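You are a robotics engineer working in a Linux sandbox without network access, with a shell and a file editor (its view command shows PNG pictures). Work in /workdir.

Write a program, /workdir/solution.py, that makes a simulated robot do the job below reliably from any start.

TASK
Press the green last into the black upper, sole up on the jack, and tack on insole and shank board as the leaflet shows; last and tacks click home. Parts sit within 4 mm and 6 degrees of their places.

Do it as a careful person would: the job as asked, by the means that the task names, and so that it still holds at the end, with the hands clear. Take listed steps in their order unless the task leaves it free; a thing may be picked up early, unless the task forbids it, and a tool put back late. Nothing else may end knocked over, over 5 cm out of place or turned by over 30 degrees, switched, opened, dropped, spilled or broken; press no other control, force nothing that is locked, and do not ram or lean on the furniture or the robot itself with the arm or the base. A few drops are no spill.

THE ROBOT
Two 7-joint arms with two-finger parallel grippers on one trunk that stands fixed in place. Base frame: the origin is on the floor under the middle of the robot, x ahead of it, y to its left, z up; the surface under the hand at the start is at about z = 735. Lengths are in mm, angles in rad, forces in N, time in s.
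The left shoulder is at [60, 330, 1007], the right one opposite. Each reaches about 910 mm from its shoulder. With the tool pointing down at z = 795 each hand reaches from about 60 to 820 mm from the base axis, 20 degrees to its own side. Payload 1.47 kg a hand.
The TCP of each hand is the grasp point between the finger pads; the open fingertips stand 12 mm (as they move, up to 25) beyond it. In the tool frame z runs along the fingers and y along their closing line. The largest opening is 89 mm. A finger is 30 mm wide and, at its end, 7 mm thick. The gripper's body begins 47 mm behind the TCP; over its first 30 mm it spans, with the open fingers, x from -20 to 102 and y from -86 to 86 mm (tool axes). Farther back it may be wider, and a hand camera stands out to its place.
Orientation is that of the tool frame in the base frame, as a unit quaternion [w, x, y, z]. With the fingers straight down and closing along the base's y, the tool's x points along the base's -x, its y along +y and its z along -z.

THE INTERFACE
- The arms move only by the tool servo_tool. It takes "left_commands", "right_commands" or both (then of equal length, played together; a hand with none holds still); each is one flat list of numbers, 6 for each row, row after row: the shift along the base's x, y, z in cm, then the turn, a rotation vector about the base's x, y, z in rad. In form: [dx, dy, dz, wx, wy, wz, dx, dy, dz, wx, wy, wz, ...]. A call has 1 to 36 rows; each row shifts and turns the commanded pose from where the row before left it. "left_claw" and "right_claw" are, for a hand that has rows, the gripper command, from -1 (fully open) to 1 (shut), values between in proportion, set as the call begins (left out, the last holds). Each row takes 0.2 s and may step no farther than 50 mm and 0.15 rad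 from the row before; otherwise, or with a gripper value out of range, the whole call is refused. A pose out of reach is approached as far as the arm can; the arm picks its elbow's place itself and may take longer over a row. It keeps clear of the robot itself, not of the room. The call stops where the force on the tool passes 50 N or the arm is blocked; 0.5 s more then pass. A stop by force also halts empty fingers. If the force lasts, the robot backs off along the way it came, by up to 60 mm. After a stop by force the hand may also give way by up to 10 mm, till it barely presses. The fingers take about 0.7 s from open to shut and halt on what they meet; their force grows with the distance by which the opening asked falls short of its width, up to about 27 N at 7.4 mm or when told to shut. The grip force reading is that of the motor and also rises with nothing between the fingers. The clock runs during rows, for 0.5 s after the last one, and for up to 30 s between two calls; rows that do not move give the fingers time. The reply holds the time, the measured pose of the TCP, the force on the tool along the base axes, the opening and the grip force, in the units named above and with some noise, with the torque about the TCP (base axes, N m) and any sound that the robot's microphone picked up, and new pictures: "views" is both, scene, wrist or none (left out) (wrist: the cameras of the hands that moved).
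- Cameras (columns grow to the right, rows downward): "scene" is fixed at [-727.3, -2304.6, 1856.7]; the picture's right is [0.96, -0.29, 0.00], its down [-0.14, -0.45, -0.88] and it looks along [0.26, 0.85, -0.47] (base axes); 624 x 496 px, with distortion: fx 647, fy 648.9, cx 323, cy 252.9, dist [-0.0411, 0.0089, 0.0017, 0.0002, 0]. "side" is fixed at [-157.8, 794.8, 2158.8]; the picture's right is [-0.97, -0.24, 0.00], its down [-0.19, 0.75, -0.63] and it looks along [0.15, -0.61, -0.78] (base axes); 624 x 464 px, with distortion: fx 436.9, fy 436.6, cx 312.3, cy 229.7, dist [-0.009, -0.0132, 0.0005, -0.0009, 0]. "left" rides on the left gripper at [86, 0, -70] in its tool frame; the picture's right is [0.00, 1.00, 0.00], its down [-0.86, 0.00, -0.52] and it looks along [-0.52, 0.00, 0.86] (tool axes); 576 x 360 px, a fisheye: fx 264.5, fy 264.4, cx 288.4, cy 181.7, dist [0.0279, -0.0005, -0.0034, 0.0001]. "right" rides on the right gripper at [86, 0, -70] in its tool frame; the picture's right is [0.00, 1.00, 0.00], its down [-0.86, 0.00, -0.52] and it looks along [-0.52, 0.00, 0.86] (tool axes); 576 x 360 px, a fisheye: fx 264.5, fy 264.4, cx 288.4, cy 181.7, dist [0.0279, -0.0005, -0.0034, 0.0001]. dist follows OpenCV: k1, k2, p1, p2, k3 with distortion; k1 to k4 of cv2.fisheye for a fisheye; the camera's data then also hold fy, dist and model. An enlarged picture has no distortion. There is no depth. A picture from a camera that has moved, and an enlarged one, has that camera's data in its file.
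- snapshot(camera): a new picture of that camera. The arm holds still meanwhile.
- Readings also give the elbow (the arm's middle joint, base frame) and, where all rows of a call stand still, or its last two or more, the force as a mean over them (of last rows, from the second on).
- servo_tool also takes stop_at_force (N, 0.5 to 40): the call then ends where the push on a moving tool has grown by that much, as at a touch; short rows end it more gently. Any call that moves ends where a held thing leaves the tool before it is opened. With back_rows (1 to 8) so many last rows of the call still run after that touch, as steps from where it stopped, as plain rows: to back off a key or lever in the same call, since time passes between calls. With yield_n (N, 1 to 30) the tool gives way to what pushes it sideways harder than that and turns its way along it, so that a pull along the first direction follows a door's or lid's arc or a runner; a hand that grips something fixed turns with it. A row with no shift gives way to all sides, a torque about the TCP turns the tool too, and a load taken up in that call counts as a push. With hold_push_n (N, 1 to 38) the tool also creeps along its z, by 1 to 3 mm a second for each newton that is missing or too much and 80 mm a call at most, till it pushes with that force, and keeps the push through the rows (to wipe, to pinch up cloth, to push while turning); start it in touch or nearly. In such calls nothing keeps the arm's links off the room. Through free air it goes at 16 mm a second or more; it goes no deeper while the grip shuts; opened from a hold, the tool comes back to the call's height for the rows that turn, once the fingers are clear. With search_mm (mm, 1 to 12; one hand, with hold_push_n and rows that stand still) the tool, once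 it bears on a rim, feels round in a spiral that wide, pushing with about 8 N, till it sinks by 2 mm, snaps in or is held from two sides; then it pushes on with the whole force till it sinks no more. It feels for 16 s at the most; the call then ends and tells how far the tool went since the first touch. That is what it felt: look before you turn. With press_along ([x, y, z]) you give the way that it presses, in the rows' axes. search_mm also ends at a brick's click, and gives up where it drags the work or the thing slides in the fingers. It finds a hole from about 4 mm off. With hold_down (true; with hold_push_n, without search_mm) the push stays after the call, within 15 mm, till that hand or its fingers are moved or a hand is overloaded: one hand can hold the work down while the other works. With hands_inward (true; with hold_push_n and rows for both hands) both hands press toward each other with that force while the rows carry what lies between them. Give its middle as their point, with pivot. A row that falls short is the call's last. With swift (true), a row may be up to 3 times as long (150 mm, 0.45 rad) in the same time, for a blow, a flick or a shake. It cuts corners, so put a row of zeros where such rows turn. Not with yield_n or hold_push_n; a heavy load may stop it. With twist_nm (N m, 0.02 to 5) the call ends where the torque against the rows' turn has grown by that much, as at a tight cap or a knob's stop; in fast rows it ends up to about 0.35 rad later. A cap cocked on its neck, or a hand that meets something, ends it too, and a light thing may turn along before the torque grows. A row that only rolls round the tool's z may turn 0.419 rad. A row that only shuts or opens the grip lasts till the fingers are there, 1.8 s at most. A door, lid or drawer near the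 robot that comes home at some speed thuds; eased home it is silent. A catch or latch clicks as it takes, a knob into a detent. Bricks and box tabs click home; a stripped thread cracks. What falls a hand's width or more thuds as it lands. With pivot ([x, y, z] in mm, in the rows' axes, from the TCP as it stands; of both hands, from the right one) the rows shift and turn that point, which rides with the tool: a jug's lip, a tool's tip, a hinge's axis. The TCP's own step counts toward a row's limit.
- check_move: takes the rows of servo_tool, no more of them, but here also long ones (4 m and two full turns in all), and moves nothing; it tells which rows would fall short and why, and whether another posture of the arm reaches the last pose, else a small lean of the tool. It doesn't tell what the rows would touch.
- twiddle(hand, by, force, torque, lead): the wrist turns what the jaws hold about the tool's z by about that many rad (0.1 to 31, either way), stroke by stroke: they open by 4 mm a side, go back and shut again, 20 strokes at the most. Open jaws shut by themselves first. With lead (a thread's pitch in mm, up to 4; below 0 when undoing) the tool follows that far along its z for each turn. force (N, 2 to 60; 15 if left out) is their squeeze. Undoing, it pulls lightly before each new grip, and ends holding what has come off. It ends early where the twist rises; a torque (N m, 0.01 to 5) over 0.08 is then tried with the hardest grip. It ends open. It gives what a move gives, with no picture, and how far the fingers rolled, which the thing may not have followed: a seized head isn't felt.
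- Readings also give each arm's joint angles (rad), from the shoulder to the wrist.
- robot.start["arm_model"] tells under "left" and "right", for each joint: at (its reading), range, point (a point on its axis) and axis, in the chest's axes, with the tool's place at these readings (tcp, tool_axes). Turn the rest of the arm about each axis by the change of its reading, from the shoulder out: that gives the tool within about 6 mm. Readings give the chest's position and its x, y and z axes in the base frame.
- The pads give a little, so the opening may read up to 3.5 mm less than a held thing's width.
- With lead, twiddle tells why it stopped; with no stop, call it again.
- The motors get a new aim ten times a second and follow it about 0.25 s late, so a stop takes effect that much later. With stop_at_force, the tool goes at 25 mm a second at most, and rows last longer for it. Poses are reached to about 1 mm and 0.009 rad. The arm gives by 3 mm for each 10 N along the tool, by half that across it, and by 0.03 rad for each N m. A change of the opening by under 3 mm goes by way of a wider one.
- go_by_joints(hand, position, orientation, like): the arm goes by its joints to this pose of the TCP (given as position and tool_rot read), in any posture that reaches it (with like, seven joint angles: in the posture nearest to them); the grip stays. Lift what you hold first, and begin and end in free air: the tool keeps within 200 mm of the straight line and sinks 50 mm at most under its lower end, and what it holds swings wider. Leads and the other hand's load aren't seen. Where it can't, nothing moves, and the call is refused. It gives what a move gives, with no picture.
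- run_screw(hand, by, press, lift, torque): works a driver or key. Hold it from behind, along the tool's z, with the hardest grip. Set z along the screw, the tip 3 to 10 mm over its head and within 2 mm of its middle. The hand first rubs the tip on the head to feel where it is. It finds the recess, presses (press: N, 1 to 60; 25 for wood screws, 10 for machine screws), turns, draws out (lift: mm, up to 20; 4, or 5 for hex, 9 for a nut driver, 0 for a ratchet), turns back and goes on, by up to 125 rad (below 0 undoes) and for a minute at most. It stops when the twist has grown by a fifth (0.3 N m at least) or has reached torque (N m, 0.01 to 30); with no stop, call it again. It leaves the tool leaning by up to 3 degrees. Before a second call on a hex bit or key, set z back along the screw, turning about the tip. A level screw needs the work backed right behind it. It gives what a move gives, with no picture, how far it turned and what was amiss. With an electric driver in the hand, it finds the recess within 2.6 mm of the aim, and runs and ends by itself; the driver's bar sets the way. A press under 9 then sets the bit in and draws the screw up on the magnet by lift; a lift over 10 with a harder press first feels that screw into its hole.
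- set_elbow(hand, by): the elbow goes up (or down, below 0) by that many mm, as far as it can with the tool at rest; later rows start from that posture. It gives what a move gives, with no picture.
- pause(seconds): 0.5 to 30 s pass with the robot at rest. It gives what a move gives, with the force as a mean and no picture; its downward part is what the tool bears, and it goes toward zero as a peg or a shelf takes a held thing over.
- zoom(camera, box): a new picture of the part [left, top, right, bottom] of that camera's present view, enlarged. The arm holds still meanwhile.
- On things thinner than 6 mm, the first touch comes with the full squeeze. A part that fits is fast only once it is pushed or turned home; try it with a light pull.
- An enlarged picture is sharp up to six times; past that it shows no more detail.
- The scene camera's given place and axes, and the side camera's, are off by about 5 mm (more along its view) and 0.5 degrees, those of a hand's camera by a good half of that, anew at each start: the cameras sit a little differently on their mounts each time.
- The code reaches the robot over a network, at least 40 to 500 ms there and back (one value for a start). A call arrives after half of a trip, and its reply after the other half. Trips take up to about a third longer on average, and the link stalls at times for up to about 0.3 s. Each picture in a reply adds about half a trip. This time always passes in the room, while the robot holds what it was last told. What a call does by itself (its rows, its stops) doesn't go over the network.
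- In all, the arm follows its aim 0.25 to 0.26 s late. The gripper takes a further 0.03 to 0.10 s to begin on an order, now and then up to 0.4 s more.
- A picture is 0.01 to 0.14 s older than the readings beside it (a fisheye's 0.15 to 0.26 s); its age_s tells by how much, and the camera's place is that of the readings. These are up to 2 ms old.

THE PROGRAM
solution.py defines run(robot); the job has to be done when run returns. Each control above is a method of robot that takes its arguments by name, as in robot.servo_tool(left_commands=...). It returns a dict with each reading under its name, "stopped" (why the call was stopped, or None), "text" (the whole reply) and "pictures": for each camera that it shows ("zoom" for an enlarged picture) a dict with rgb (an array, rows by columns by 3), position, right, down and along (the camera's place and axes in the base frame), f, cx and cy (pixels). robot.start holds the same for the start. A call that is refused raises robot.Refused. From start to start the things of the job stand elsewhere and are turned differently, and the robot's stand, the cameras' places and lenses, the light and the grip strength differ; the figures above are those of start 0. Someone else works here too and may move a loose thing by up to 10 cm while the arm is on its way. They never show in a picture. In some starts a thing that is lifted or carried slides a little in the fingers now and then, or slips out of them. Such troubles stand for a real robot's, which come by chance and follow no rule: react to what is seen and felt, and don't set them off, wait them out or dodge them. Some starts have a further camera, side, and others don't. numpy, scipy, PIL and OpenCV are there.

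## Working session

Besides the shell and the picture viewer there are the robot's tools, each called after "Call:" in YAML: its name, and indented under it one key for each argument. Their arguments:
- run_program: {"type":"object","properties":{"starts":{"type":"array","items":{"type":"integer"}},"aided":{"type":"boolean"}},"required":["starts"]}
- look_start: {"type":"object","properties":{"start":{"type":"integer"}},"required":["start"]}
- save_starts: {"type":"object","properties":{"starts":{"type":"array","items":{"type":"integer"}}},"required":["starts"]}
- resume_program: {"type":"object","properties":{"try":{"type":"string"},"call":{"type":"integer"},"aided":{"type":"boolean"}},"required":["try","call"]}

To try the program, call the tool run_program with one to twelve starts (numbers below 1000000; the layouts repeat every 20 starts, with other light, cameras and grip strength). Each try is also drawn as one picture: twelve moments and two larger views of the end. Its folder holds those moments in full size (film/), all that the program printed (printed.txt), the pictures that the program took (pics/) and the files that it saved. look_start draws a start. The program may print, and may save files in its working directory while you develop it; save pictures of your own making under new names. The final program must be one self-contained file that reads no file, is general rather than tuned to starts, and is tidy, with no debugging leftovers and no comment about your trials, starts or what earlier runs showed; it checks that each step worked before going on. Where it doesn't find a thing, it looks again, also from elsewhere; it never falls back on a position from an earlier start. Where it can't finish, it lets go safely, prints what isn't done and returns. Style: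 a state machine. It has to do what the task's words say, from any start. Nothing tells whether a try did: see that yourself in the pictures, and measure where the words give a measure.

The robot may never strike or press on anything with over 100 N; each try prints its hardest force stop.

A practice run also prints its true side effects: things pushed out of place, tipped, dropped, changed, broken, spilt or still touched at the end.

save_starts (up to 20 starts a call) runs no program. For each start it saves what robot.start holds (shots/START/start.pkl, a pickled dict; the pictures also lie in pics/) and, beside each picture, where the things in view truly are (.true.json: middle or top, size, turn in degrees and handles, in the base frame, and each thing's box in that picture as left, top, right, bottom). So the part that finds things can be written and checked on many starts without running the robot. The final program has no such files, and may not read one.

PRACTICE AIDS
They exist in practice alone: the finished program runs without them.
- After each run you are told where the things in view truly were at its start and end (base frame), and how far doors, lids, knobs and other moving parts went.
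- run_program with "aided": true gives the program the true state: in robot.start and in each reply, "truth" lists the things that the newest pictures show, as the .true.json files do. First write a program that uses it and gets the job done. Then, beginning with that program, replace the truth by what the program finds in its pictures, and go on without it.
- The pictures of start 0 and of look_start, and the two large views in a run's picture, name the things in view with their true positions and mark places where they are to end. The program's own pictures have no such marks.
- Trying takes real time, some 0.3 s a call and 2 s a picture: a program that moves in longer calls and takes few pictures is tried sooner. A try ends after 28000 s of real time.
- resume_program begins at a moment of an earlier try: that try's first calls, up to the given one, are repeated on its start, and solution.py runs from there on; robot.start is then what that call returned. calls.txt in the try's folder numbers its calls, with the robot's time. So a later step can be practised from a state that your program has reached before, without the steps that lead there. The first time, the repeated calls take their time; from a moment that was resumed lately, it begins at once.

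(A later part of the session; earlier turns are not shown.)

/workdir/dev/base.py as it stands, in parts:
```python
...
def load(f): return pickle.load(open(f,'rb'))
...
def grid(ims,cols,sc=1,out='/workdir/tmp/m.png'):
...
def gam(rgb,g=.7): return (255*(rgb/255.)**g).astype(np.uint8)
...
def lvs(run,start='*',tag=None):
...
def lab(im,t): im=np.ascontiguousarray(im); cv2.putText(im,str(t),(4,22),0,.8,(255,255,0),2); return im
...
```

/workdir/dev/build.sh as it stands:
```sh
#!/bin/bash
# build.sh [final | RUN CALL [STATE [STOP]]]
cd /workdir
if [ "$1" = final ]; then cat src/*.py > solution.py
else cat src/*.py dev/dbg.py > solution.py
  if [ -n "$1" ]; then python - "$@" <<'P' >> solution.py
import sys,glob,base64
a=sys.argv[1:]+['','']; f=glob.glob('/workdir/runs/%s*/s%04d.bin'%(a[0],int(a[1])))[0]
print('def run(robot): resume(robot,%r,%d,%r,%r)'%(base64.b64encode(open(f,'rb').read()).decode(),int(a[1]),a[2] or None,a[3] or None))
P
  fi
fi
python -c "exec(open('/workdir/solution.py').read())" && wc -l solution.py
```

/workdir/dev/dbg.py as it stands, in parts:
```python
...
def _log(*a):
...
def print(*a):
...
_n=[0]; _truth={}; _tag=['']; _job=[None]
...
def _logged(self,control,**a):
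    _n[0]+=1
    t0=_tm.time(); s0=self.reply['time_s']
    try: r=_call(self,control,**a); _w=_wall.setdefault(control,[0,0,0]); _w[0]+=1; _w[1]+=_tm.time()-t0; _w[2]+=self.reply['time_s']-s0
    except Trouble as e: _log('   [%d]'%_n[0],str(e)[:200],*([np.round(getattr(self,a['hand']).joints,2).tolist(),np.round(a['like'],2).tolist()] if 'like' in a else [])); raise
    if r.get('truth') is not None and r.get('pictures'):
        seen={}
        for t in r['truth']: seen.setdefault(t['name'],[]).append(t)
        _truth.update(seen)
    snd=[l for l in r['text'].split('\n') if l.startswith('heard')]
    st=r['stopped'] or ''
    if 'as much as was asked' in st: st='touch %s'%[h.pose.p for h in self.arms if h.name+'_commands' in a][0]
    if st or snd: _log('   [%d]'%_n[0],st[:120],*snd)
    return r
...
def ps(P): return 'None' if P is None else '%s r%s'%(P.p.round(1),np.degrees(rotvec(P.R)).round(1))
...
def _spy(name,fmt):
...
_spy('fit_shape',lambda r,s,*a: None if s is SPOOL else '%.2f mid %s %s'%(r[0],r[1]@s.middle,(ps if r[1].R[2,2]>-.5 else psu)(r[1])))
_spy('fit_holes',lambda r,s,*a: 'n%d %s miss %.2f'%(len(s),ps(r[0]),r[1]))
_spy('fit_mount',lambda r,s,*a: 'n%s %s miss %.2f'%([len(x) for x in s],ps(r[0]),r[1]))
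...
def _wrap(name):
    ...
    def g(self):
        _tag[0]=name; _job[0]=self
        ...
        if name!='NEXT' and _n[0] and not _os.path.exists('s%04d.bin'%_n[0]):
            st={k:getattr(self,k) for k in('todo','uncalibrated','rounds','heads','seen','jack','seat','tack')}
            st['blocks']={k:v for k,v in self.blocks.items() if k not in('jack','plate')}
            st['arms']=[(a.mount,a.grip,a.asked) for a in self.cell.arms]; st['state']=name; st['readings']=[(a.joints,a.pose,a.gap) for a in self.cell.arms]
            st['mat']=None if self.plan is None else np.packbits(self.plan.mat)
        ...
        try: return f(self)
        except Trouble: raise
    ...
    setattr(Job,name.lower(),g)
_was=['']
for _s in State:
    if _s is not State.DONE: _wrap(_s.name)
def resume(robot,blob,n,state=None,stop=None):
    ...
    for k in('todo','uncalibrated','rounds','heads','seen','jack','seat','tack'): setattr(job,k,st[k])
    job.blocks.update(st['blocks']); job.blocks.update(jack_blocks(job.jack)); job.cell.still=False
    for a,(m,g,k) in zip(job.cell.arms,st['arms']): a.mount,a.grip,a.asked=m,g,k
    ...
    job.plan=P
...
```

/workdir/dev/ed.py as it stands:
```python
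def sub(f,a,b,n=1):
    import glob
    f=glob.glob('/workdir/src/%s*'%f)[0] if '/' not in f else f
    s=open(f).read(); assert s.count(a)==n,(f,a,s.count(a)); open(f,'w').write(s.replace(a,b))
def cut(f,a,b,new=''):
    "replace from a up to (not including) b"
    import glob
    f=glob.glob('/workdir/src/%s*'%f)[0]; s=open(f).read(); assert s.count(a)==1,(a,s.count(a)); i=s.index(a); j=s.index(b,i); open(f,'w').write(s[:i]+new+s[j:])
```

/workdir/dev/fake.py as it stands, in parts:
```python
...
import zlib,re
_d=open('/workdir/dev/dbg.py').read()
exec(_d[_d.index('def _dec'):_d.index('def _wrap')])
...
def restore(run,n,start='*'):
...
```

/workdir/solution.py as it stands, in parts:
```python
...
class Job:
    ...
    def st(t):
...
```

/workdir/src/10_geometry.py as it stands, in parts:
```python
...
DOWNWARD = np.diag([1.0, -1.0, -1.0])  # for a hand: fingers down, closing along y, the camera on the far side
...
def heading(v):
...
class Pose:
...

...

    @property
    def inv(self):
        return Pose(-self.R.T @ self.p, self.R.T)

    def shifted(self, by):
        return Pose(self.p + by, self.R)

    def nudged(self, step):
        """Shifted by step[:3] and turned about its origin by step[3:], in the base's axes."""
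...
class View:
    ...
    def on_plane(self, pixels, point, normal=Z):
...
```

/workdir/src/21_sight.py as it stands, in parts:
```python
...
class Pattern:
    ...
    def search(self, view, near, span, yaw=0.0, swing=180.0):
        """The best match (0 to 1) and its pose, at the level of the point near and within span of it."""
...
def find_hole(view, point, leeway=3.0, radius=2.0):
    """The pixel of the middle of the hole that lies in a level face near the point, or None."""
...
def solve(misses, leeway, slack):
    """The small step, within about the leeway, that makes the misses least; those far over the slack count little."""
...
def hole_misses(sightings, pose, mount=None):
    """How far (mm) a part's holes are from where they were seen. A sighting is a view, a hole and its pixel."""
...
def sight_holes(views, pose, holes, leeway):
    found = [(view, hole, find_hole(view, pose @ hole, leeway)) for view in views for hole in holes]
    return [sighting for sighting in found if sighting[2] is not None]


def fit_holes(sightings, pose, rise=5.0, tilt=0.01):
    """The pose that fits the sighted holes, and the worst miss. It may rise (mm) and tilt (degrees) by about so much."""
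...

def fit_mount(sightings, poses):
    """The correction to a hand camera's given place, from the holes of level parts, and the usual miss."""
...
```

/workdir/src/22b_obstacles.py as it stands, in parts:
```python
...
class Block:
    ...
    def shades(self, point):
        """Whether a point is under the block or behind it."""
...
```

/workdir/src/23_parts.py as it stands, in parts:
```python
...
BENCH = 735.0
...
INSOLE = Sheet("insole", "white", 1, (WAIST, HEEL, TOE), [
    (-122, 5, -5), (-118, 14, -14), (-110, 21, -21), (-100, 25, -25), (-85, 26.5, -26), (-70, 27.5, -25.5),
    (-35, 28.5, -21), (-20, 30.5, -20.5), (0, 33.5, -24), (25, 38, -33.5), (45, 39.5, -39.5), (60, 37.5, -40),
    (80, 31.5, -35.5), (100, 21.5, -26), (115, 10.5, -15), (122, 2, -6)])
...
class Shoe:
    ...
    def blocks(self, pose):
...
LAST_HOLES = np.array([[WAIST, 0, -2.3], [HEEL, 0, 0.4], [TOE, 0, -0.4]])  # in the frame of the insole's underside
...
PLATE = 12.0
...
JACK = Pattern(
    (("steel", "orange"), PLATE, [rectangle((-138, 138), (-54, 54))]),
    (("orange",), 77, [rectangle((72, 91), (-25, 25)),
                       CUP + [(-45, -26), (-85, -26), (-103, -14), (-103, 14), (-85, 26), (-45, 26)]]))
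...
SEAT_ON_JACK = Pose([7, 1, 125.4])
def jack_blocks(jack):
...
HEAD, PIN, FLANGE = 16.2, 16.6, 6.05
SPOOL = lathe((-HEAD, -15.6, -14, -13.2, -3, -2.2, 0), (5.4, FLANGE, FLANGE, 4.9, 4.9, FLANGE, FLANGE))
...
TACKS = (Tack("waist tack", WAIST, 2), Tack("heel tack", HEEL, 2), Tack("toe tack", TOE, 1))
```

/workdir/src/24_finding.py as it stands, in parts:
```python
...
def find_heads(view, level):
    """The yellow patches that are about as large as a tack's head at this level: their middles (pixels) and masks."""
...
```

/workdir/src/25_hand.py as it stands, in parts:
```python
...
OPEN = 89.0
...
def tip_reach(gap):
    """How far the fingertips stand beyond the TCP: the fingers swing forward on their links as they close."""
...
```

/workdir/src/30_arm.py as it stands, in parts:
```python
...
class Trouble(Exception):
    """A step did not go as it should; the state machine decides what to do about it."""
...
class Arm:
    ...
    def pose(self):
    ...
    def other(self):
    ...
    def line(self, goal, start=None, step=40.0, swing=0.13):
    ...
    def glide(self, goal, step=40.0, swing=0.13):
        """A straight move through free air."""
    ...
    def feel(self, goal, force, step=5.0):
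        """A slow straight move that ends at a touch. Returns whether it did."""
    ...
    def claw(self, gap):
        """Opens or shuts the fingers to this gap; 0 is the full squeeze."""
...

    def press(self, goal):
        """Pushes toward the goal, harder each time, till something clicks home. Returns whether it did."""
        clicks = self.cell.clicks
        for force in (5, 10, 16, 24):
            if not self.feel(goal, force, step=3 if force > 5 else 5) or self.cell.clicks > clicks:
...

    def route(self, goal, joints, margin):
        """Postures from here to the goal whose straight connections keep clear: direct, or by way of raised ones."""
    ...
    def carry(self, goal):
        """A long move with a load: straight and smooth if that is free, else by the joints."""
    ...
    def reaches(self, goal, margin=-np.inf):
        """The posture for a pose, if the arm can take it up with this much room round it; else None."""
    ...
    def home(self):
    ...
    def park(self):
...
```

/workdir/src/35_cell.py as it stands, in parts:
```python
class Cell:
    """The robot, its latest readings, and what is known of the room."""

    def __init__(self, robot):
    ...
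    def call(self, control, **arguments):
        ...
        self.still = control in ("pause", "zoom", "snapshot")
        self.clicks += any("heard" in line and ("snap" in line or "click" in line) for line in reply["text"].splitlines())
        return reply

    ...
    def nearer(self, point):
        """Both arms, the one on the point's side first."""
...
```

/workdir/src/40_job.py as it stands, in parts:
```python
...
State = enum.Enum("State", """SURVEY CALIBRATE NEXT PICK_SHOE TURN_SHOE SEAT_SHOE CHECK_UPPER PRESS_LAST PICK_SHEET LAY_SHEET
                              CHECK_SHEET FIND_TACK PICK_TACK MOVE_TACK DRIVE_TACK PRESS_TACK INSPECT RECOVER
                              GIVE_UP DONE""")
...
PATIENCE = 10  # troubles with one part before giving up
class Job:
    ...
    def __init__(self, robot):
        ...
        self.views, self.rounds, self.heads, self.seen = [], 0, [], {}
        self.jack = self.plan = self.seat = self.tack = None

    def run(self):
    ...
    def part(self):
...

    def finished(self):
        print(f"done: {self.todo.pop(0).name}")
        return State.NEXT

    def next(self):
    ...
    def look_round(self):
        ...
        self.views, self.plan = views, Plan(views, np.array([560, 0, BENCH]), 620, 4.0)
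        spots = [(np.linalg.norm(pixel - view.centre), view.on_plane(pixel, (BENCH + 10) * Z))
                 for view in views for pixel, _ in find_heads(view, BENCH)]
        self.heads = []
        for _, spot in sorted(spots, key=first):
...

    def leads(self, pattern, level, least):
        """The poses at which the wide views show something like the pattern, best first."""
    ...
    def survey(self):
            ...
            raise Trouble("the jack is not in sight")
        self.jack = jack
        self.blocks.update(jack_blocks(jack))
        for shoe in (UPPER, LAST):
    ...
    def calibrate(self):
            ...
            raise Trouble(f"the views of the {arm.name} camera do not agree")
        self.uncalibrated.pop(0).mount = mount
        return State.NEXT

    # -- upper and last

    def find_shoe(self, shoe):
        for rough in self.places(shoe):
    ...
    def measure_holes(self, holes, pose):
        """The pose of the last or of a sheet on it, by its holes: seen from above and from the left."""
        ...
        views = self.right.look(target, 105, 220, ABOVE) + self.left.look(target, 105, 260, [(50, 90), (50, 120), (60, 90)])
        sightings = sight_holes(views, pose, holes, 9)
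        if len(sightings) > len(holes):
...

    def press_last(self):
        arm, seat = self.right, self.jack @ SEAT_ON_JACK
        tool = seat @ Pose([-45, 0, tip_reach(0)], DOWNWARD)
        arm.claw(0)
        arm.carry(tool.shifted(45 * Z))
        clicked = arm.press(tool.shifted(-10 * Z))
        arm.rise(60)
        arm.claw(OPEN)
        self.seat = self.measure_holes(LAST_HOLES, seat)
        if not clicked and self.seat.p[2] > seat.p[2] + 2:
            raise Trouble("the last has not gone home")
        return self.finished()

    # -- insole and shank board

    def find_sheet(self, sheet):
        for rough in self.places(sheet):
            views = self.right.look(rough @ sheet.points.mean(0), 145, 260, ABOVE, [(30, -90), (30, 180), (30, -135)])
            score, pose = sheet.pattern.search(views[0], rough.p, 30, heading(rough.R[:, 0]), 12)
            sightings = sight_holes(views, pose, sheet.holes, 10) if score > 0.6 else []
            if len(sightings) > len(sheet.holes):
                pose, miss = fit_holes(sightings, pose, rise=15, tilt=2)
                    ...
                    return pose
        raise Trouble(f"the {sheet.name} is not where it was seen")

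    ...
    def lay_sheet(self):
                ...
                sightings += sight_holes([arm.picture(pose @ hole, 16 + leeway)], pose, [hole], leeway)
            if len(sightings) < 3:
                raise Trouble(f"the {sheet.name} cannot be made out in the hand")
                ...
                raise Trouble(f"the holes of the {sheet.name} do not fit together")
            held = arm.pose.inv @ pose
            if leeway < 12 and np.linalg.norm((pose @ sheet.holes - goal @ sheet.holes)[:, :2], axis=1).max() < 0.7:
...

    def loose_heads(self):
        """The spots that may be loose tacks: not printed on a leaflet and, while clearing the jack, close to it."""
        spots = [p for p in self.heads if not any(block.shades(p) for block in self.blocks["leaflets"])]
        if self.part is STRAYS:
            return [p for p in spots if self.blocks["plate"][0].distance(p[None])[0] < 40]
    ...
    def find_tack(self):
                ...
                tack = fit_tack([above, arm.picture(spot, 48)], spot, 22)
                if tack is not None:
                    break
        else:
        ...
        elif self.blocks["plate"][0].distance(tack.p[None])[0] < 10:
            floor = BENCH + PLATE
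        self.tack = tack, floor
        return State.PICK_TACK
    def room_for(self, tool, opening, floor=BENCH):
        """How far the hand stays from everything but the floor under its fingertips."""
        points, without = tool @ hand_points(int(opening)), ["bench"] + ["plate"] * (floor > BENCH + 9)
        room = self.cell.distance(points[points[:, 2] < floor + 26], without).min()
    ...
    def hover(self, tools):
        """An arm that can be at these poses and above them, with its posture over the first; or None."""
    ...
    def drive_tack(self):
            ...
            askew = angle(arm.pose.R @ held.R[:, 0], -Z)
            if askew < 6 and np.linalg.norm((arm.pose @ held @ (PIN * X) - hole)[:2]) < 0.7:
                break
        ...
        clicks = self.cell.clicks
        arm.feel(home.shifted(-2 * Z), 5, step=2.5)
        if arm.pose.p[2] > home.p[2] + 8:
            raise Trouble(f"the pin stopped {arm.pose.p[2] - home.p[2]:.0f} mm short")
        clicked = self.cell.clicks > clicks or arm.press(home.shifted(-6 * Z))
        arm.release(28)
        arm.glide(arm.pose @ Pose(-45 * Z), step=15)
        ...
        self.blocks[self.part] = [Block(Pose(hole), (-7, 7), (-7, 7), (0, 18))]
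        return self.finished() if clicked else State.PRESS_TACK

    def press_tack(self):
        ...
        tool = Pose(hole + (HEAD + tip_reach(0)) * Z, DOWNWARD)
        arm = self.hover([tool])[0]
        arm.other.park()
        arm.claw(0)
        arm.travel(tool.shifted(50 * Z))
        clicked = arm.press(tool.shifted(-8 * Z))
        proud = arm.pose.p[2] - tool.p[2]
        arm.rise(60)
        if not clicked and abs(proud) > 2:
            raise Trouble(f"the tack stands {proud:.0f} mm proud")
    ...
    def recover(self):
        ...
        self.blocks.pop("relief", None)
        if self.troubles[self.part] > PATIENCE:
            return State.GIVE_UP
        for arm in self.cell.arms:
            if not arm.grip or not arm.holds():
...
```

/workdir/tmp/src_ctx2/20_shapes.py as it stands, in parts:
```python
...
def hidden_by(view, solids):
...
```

View /workdir/tmp/m.png

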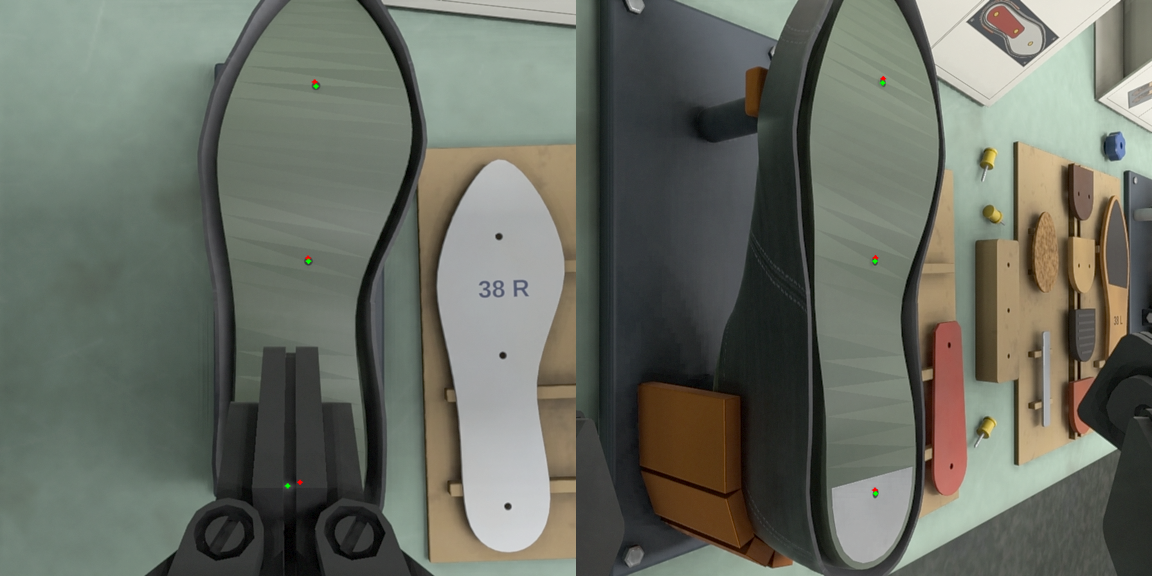

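```bash
cd /workdir; ls runs/023_start3 | grep -v -e '^v0' -e '^s0' ; sed -n 158,172p runs/023_start3/calls.txt | cut -c1-420; grep -n "PRESS_LAST" -A6 runs/021_start12/log.txt runs/023_start*/log.txt | cut -c1-150 | head -70
```

```text
calls.txt
film
film.png
log.txt
pics
printed.txt
solution.py
timing.txt
158 337.4 s servo_tool
159 338.3 s servo_tool
160 343.0 s servo_tool
161 344.1 s servo_tool
162 346.1 s servo_tool
163 347.6 s servo_tool
164 348.8 s servo_tool
165 352.0 s servo_tool
166 353.5 s servo_tool
167 354.8 s servo_tool
168 356.2 s servo_tool
169 357.3 s servo_tool
170 360.0 s go_by_joints
171 362.2 s go_by_joints
172 363.9 s go_by_joints
runs/023_start2/log.txt:42:165 t333 PRESS_LAST last
runs/023_start2/log.txt-43-   [168] touch [369.7 153.5 882.6]
runs/023_start2/log.txt-44-   [169] touch [370.  154.4 882.9] heard: snap
runs/023_start2/log.txt-45-   [178] fit_holes n6 [411.2 155.7 859.4] r[ 0.  -0.   0.3] miss 0.39
runs/023_start2/log.txt-46->> done: last
runs/023_start2/log.txt-47-   truth tack-holed last [410.0, 156.0, 817.0] 0.0 0
runs/023_start2/log.txt-48-178 t355 PICK_SHEET insole
--
runs/023_start3/log.txt:43:163 t346 PRESS_LAST last
runs/023_start3/log.txt-44-   [166] touch [513.7  10.5 883.3]
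runs/023_start3/log.txt-45-   [167] touch [514.   10.7 883.3]
runs/023_start3/log.txt-46-   [168]  heard: snap
runs/023_start3/log.txt-47-   [169]  heard: pop
runs/023_start3/log.txt-48-   truth tack-holed last [558.0, 6.0, 936.0] 0.0 1
runs/023_start3/log.txt:49:>> PRESS_LAST: the right arm did not get where it should (None)
runs/023_start3/log.txt-50-169 t356 RECOVER last
runs/023_start3/log.txt-51-170 t357 PICK_SHOE last
runs/023_start3/log.txt-52-   [202] fit_shape 0.09 mid [610.   55.4 787.5] [633.8  89.3 775.4] r[-32.5 -90.5 126.2]
runs/023_start3/log.txt-53-   [202] fit_shape 0.28 mid [576.2   1.4 778.1] [578.8   4.7 821. ] r[-4.2  5.4 -0.6]
runs/023_start3/log.txt-54-   [202] fit_shape 0.12 mid [584.4  12.3 777.3] [586.5  10.7 820.3] r[  1.5  -2.5 176.3]
runs/023_start3/log.txt-55-   truth tack-holed last [559.0, 6.0, 817.0] 0.0 1
--
runs/023_start9/log.txt:53:204 t383 PRESS_LAST last
runs/023_start9/log.txt-54-   [207] touch [421.9 155.  882.4] heard: snap
runs/023_start9/log.txt-55-   [216] fit_holes n6 [461.  154.8 860. ] r[ 0.1 -0.3 -0.7] miss 0.26
runs/023_start9/log.txt-56->> done: last
runs/023_start9/log.txt-57-   truth tack-holed last [460.0, 155.0, 817.0] -1.0 0
runs/023_start9/log.txt-58-216 t401 PICK_SHEET insole
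runs/023_start9/log.txt-59-   [222] fit_holes n6 [443.9  27.7 752. ] r[-0.   0.1  0.6] miss 0.83grep: runs/021_start12/log.txt: No such file or directory
```

View /workdir/start0/pics/000_side.png

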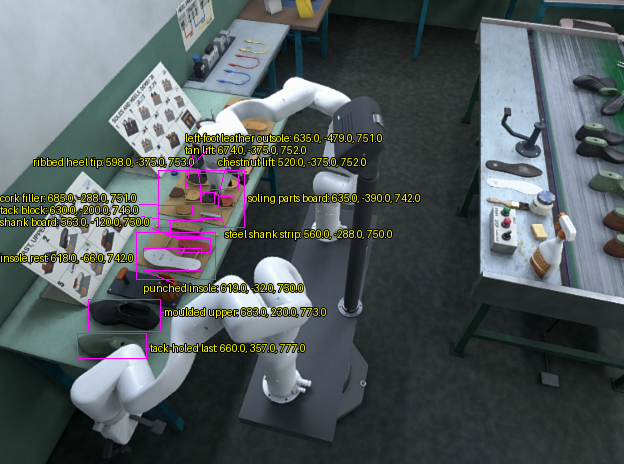

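```bash
cd /workdir; cat > tmp/a.py <<'E'
exec(open('/workdir/dev/fake.py').read())
for r,s in((23,3),(23,2),(23,9),(23,0),(23,5),(23,1)):
    fs=sorted(glob.glob('/workdir/runs/%03d_start%d/s*.bin'%(r,s))); 
    job=restore(r,int(fs[-1][-8:-4]),s)
    names={}
    for f in glob.glob('/workdir/shots/%d/pics/*.true.json'%s):
        for t in (lambda d:d if isinstance(d,list) else d.get('things',d))(json.load(open(f))): names[t['name']]=t
    V=lvs(r,s,'SURVEY'); 
    for v in V: 
        for k,t in v.truth.items(): names[k]=t[0]
    print(s,ps(job.jack),[(k,t['centre'],t['yaw'],t['size']) for k,t in names.items() if 'jack' in k])
    v=V[-1]; v.pose=v.given@job.left.mount
    print('   recal',[ (lambda x:(round(x[0],2),ps(x[1])))(JACK.search(v,job.jack.p,25,0,12))])
print(list(names))
E
python tmp/a.py; nproc; free -g | head -2
```

```text
3 [552.5   8.6 735. ] r[0. 0. 0.] []
   recal [(0.72, '[554.5   5.6 735. ] r[0. 0. 0.]')]
2 [408.7 152.3 735. ] r[0. 0. 0.] []
   recal [(0.63, '[405.7 155.3 735. ] r[0. 0. 0.]')]
9 [459.8 154.6 735. ] r[0. 0. 0.] []
   recal [(0.69, '[454.8 154.6 735. ] r[0. 0. 0.]')]
0 [656.  105.7 735. ] r[0. 0. 0.] []
   recal [(0.73, '[654.  105.7 735. ] r[0. 0. 0.]')]
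5 [508.9 153.7 735. ] r[0. 0. 0.] []
   recal [(0.72, '[503.9 155.7 735. ] r[0. 0. 0.]')]
1 [555.6  52.4 735. ] r[0. 0. 0.] []
   recal [(0.7, '[555.6  52.4 735. ] r[0. 0. 0.]')]
['moulded upper', 'punched insole', 'shank board', 'tack-holed last', 'insole tack', 'steel shank strip', 'tack block', 'insole rest', 'chestnut lift', 'cork filler', 'ribbed heel tip', 'soling parts board', 'tan lift', 'left-foot leather outsole', 'dark lift', 'lasting leaflet']
2
               total        used        free      shared  buff/cache   available
Mem:               3           0           3           0           0           3
```

```bash
cd /workdir; cp -r src bak/src_024; cat > tmp/e.py <<'E'
exec(open('/workdir/dev/ed.py').read())
# --- holes
sub('21_',"""    found = [(view, hole, find_hole(view, pose @ hole, leeway)) for view in views for hole in holes]
    return [sighting for sighting in found if sighting[2] is not None]
""","""    found = [(view, hole, find_hole(view, pose @ hole, leeway)) for view in views for hole in holes]
    return [(view, hole, pixel) for view, hole, pixel in found
            if pixel is not None and not hidden_by(view, view.hands)[int(pixel[1]), int(pixel[0])]]
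""")
cut('21_',"def fit_holes(","def fit_mount(",'''def fit_holes(sightings, pose, least, rise, tilt):
    """The pose that fits the sighted holes, or at least so many of them; or None.

    It may rise (mm) and tilt (degrees) by about so much.
    """
    leeway = np.r_[10, 10, rise, np.radians([tilt, tilt, 10])]
    for count in range(len(sightings), least - 1, -1):
        fits = []
        for some in itertools.combinations(sightings, count):
            fit = pose.nudged(solve(lambda step: hole_misses(some, pose.nudged(step)), leeway, 0.25))
            fits.append((np.abs(hole_misses(some, fit)).max(), fit))
        miss, fit = min(fits, key=first)
        if miss < (1.2 if count == len(sightings) else 0.8):
            return fit
    return None


''')
cut('40_',"        sightings = sight_holes(views, pose, holes, 9)","    def press_last",'''        pose = fit_holes(sight_holes(views, pose, holes, 9), pose, len(holes) + 1, rise=4, tilt=1.5)
        if pose is None:
            raise Trouble(f"the holes of the {self.part.name} do not show where they should")
        return pose

''')
cut('40_',"            if len(sightings) > len(sheet.holes):",'        raise Trouble(f"the {sheet.name} is not where','''            pose = fit_holes(sightings, pose, len(sheet.holes) + 1, rise=15, tilt=2)
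            if pose is not None:
                return pose
''')
cut('40_',"            if len(sightings) < 3:","            held = arm.pose.inv @ pose",'''            pose = fit_holes(sightings, pose, 3, rise=2, tilt=2)
            if pose is None:
                raise Trouble(f"the {sheet.name} cannot be made out in the hand")
''')
# --- sounds
sub('35_','''        self.clicks += any("heard" in line and ("snap" in line or "click" in line) for line in reply["text"].splitlines())
''','''        sounds = " ".join(line for line in reply["text"].splitlines() if line.startswith("heard"))
        self.clicks += sounds.count("snap") + sounds.count("click") - sounds.count("pop")
''')
sub('35_','''    """The robot, its latest readings, and what is known of the room."""
''','''    """The robot, its latest readings, what is known of the room, and how many things have clicked home and stayed."""
''')
cut('30_','    def press(self, goal):','    def route(','''    def press(self, goal, clicks):
        """Pushes toward the goal, harder each time, till more than so many things have clicked home."""
        for force in (5, 10, 16, 24):
            if self.cell.clicks > clicks or not self.feel(goal, force, step=3 if force > 5 else 5):
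                break

''')
sub('40_',"        self.jack = self.plan = self.seat = self.tack = None\n","        self.jack = self.jack_view = self.plan = self.seat = self.tack = None\n        self.clicks = 0\n")
sub('40_','''    def finished(self):
        print(f"done: {self.todo.pop(0).name}")
''','''    @property
    def clicked(self):
        return self.cell.clicks > self.clicks

    def finished(self):
        print(f"done: {self.todo.pop(0).name}")
        self.clicks = self.cell.clicks
''')
sub('40_',"        self.jack = jack\n","        self.jack, self.jack_view = jack, view\n")
sub('40_',"""        self.uncalibrated.pop(0).mount = mount
""","""        self.uncalibrated.pop(0).mount = mount
        if arm is self.left:
            self.jack_view.pose = self.jack_view.given @ mount
            self.jack = JACK.search(self.jack_view, self.jack.p, 12, heading(self.jack.R[:, 0]), 6)[1]
            self.blocks.update(jack_blocks(self.jack))
""")
cut('40_',"    def press_last(self):","    # -- insole and shank",'''    def press_last(self):
        """Presses on the last's sole, at one spot after another, till it clicks home."""
        arm, seat = self.right, self.jack @ SEAT_ON_JACK
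        self.left.park()
        for x in (-45, -70, 0, 45):
            if self.clicked:
                break
            tool = seat @ Pose([x, 0, tip_reach(0)], DOWNWARD)
            arm.claw(0)
            arm.carry(tool.shifted(50 * Z))
            arm.press(tool.shifted(-10 * Z), self.clicks)
            arm.glide(tool.shifted(60 * Z), step=20)
        arm.claw(OPEN)
        self.seat = self.measure_holes(LAST_HOLES, seat)
        if not self.clicked and self.seat.p[2] > seat.p[2] + 2:
            raise Trouble("the last has not gone home")
        return self.finished()

''')
sub('40_',"        clicks = self.cell.clicks\n        arm.feel(home","        arm.feel(home")
sub('40_',"        clicked = self.cell.clicks > clicks or arm.press(home.shifted(-6 * Z))\n","        arm.press(home.shifted(-6 * Z), self.clicks)\n")
sub('40_',"return self.finished() if clicked else State.PRESS_TACK","return self.finished() if self.clicked else State.PRESS_TACK")
sub('40_',"""        arm = self.hover([tool])[0]
        arm.other.park()""","""        arm = next((arm for arm in self.cell.nearer(hole) if arm.reaches(tool) is not None), self.right)
        arm.other.park()""")
sub('40_',"        clicked = arm.press(tool.shifted(-8 * Z))\n","        arm.press(tool.shifted(-8 * Z), self.clicks)\n")
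sub('40_',"if not clicked and abs(proud) > 2:","if not self.clicked and abs(proud) > 2:")
# --- heads on the shoe
sub('40_',"""        spots = [(np.linalg.norm(pixel - view.centre), view.on_plane(pixel, (BENCH + 10) * Z))
                 for view in views for pixel, _ in find_heads(view, BENCH)]
""","""        spots = [(np.linalg.norm(pixel - view.centre), self.under(view, pixel))
                 for view in views for pixel, _ in find_heads(view, BENCH)]
""")
sub('40_',"""    def leads(self, pattern, level, least):""",'''    def under(self, view, pixel):
        """Where the head of a tack is that shows at this pixel: on the shoe's sole or else on the bench."""
        if self.seat is not None:
            spot = view.on_plane(pixel, self.seat.p + 11 * Z)
            if cv2.pointPolygonTest(np.float32(INSOLE.outline), tuple((self.seat.inv @ spot)[:2]), True) > -6:
                return spot
        return view.on_plane(pixel, (BENCH + 10) * Z)

    def leads(self, pattern, level, least):''')
sub('40_','''        """The spots that may be loose tacks: not printed on a leaflet and, while clearing the jack, close to it."""
        spots = [p for p in self.heads if not any(block.shades(p) for block in self.blocks["leaflets"])]
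''','''        """The spots that may be loose tacks: not driven, not printed and, while clearing the jack, close to it."""
        spots = [p for p in self.heads
                 if not self.driven(p) and not any(block.shades(p) for block in self.blocks["leaflets"])]
''')
sub('40_','''    def loose_heads(self):''','''    def driven(self, spot):
        return any(np.linalg.norm(self.seat @ tack.hole + HEAD / 2 * Z - spot) < 11 for tack in TACKS if tack not in self.todo)

    def loose_heads(self):''')
sub('40_',"                if tack is not None:\n","                if tack is not None and not self.driven(tack @ SPOOL.middle):\n")
sub('40_',"""            floor = BENCH + PLATE
""","""            floor = BENCH + PLATE if floor < BENCH + 30 else floor
""")
sub('40_','''["bench"] + ["plate"] * (floor > BENCH + 9)''','''["bench"] + ["plate"] * (floor > BENCH + 9) + ["shoe"] * (floor > BENCH + 99)''')
sub('40_',"""            if askew < 6 and np""","""            if askew > 20:
                raise Trouble("the tack has turned in the fingers")
            if askew < 6 and np""")
sub('40_',"""        if self.troubles[self.part] > PATIENCE:
            return State.GIVE_UP
""","""        if self.troubles[self.part] > PATIENCE:
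            return State.GIVE_UP
""")
sub('/workdir/dev/dbg.py',"""_spy('fit_holes',lambda r,s,*a: 'n%d %s miss %.2f'%(len(s),ps(r[0]),r[1]))""","""_spy('fit_holes',lambda r,s,*a: 'n%d %s miss %s'%(len(s),ps(r),r and np.abs(hole_misses(s,r)).reshape(-1,2).max(1)))""")
sub('/workdir/dev/dbg.py',"'jack','seat','tack')","'jack','seat','tack','clicks')",2)
sub('/workdir/dev/dbg.py',"job.cell.still=False","job.cell.still=False; job.cell.clicks=st.get('heard',0)")
sub('/workdir/dev/dbg.py',"st['state']=name;","st['state']=name; st['heard']=self.cell.clicks;")
sub('/workdir/dev/dbg.py',"    except Trouble as e: _log(","    except Trouble as e: _n[0]-=1; _log(")
sub('/workdir/dev/dbg.py',"_was=['']\n","_was=['']; PATIENCE=3\n")
E
python tmp/e.py; cat > tmp/a.py <<'E'
exec(open('/workdir/dev/base.py').read())
# does the hidden test throw away good sightings?
for r,s in((21,12),(23,2),(23,9)):
  for v in lvs(r,s):
    if v.tag in('LAY_SHEET','CHECK_SHEET','PRESS_LAST'):
        h=hidden_by(v,v.hands); im=gam(v.rgb).copy(); im[h>0]=im[h>0]*[1,.5,.5]; 
        if (r,s)==(23,9): globals().setdefault('I',[]).append(lab(im,v.n))
grid(I[:24],6,.42)
E
python tmp/a.py
```

```text
(no output)
```

View /workdir/tmp/m.png

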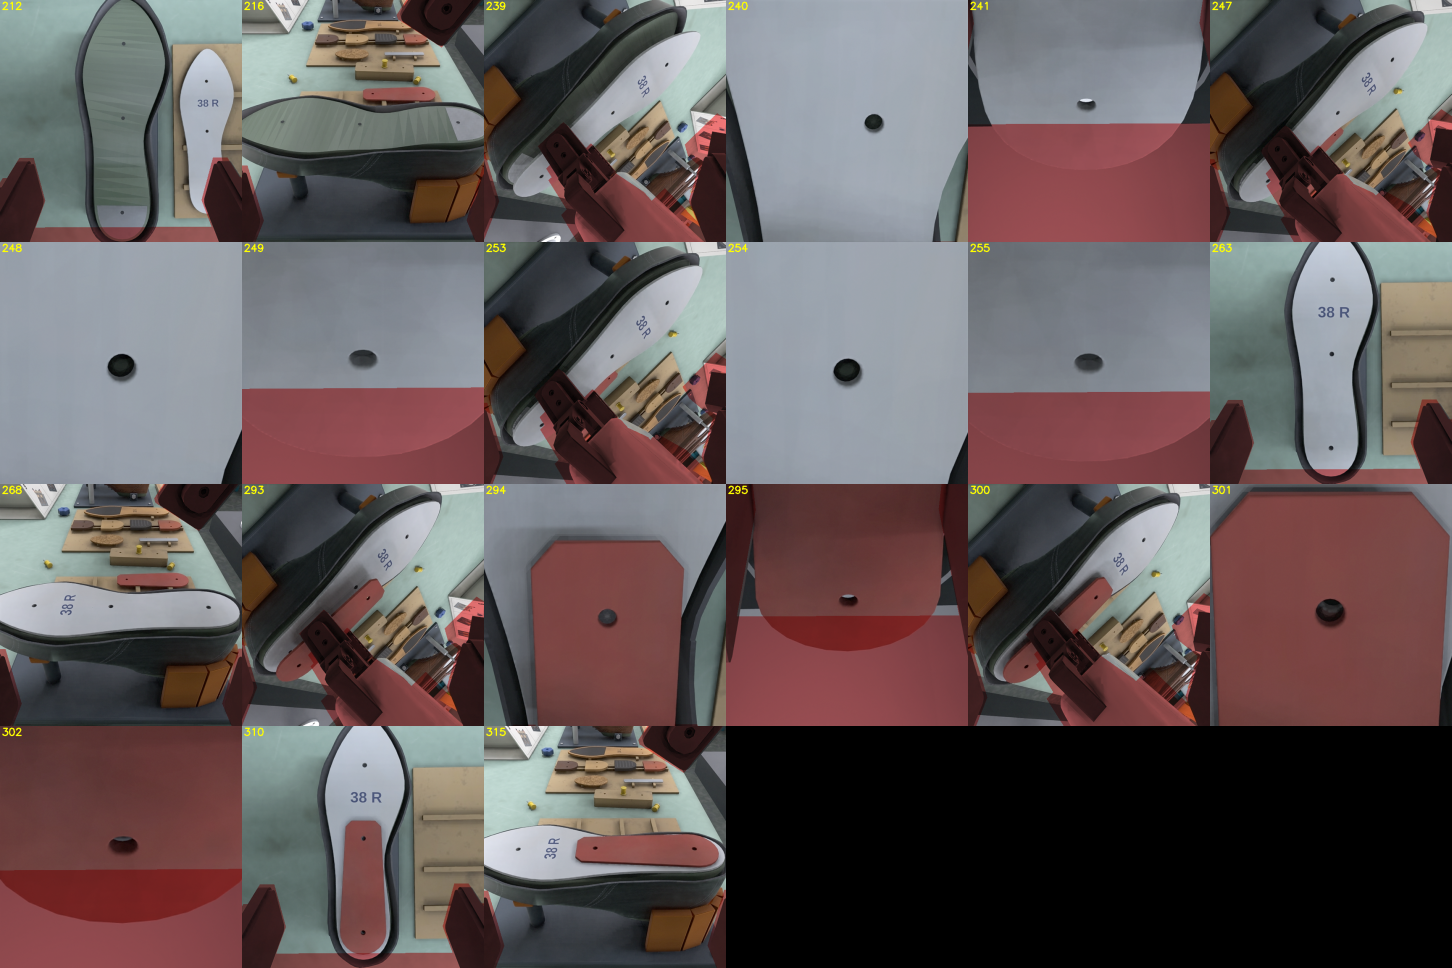

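```bash
cd /workdir; dev/build.sh; cat > dev/sum.py <<'E'
# sum.py RUN : one short summary per start
import sys,glob,re
for d in sorted(glob.glob('/workdir/runs/%03d_start*'%int(sys.argv[1])),key=lambda s:int(s.split('start')[1])):
    try: L=open(d+'/log.txt').read().split('\n')
    except OSError: print(d,'no log'); continue
    st=[l for l in L if re.match(r'\d+ t\d+ ',l)]
    print('==',d.split('/')[-1],'done',sum('>> done' in l for l in L),'| last:',st[-1],'|',open(d+'/timing.txt').read()[:34] if glob.glob(d+'/timing.txt') else '')
    cur=''
    for l in L:
        if re.match(r'\d+ t\d+ ',l): cur=l
        if (l.startswith('>>') and 'done:' not in l[:9] and 'mm from' not in l) or 'pop' in l or 'thud' in l or 'refused' in l or 'left the' in l or 'Error' in l: print('   ',cur.split(' ')[0],l.strip()[:170])
E
```

```text
2009 solution.py
```

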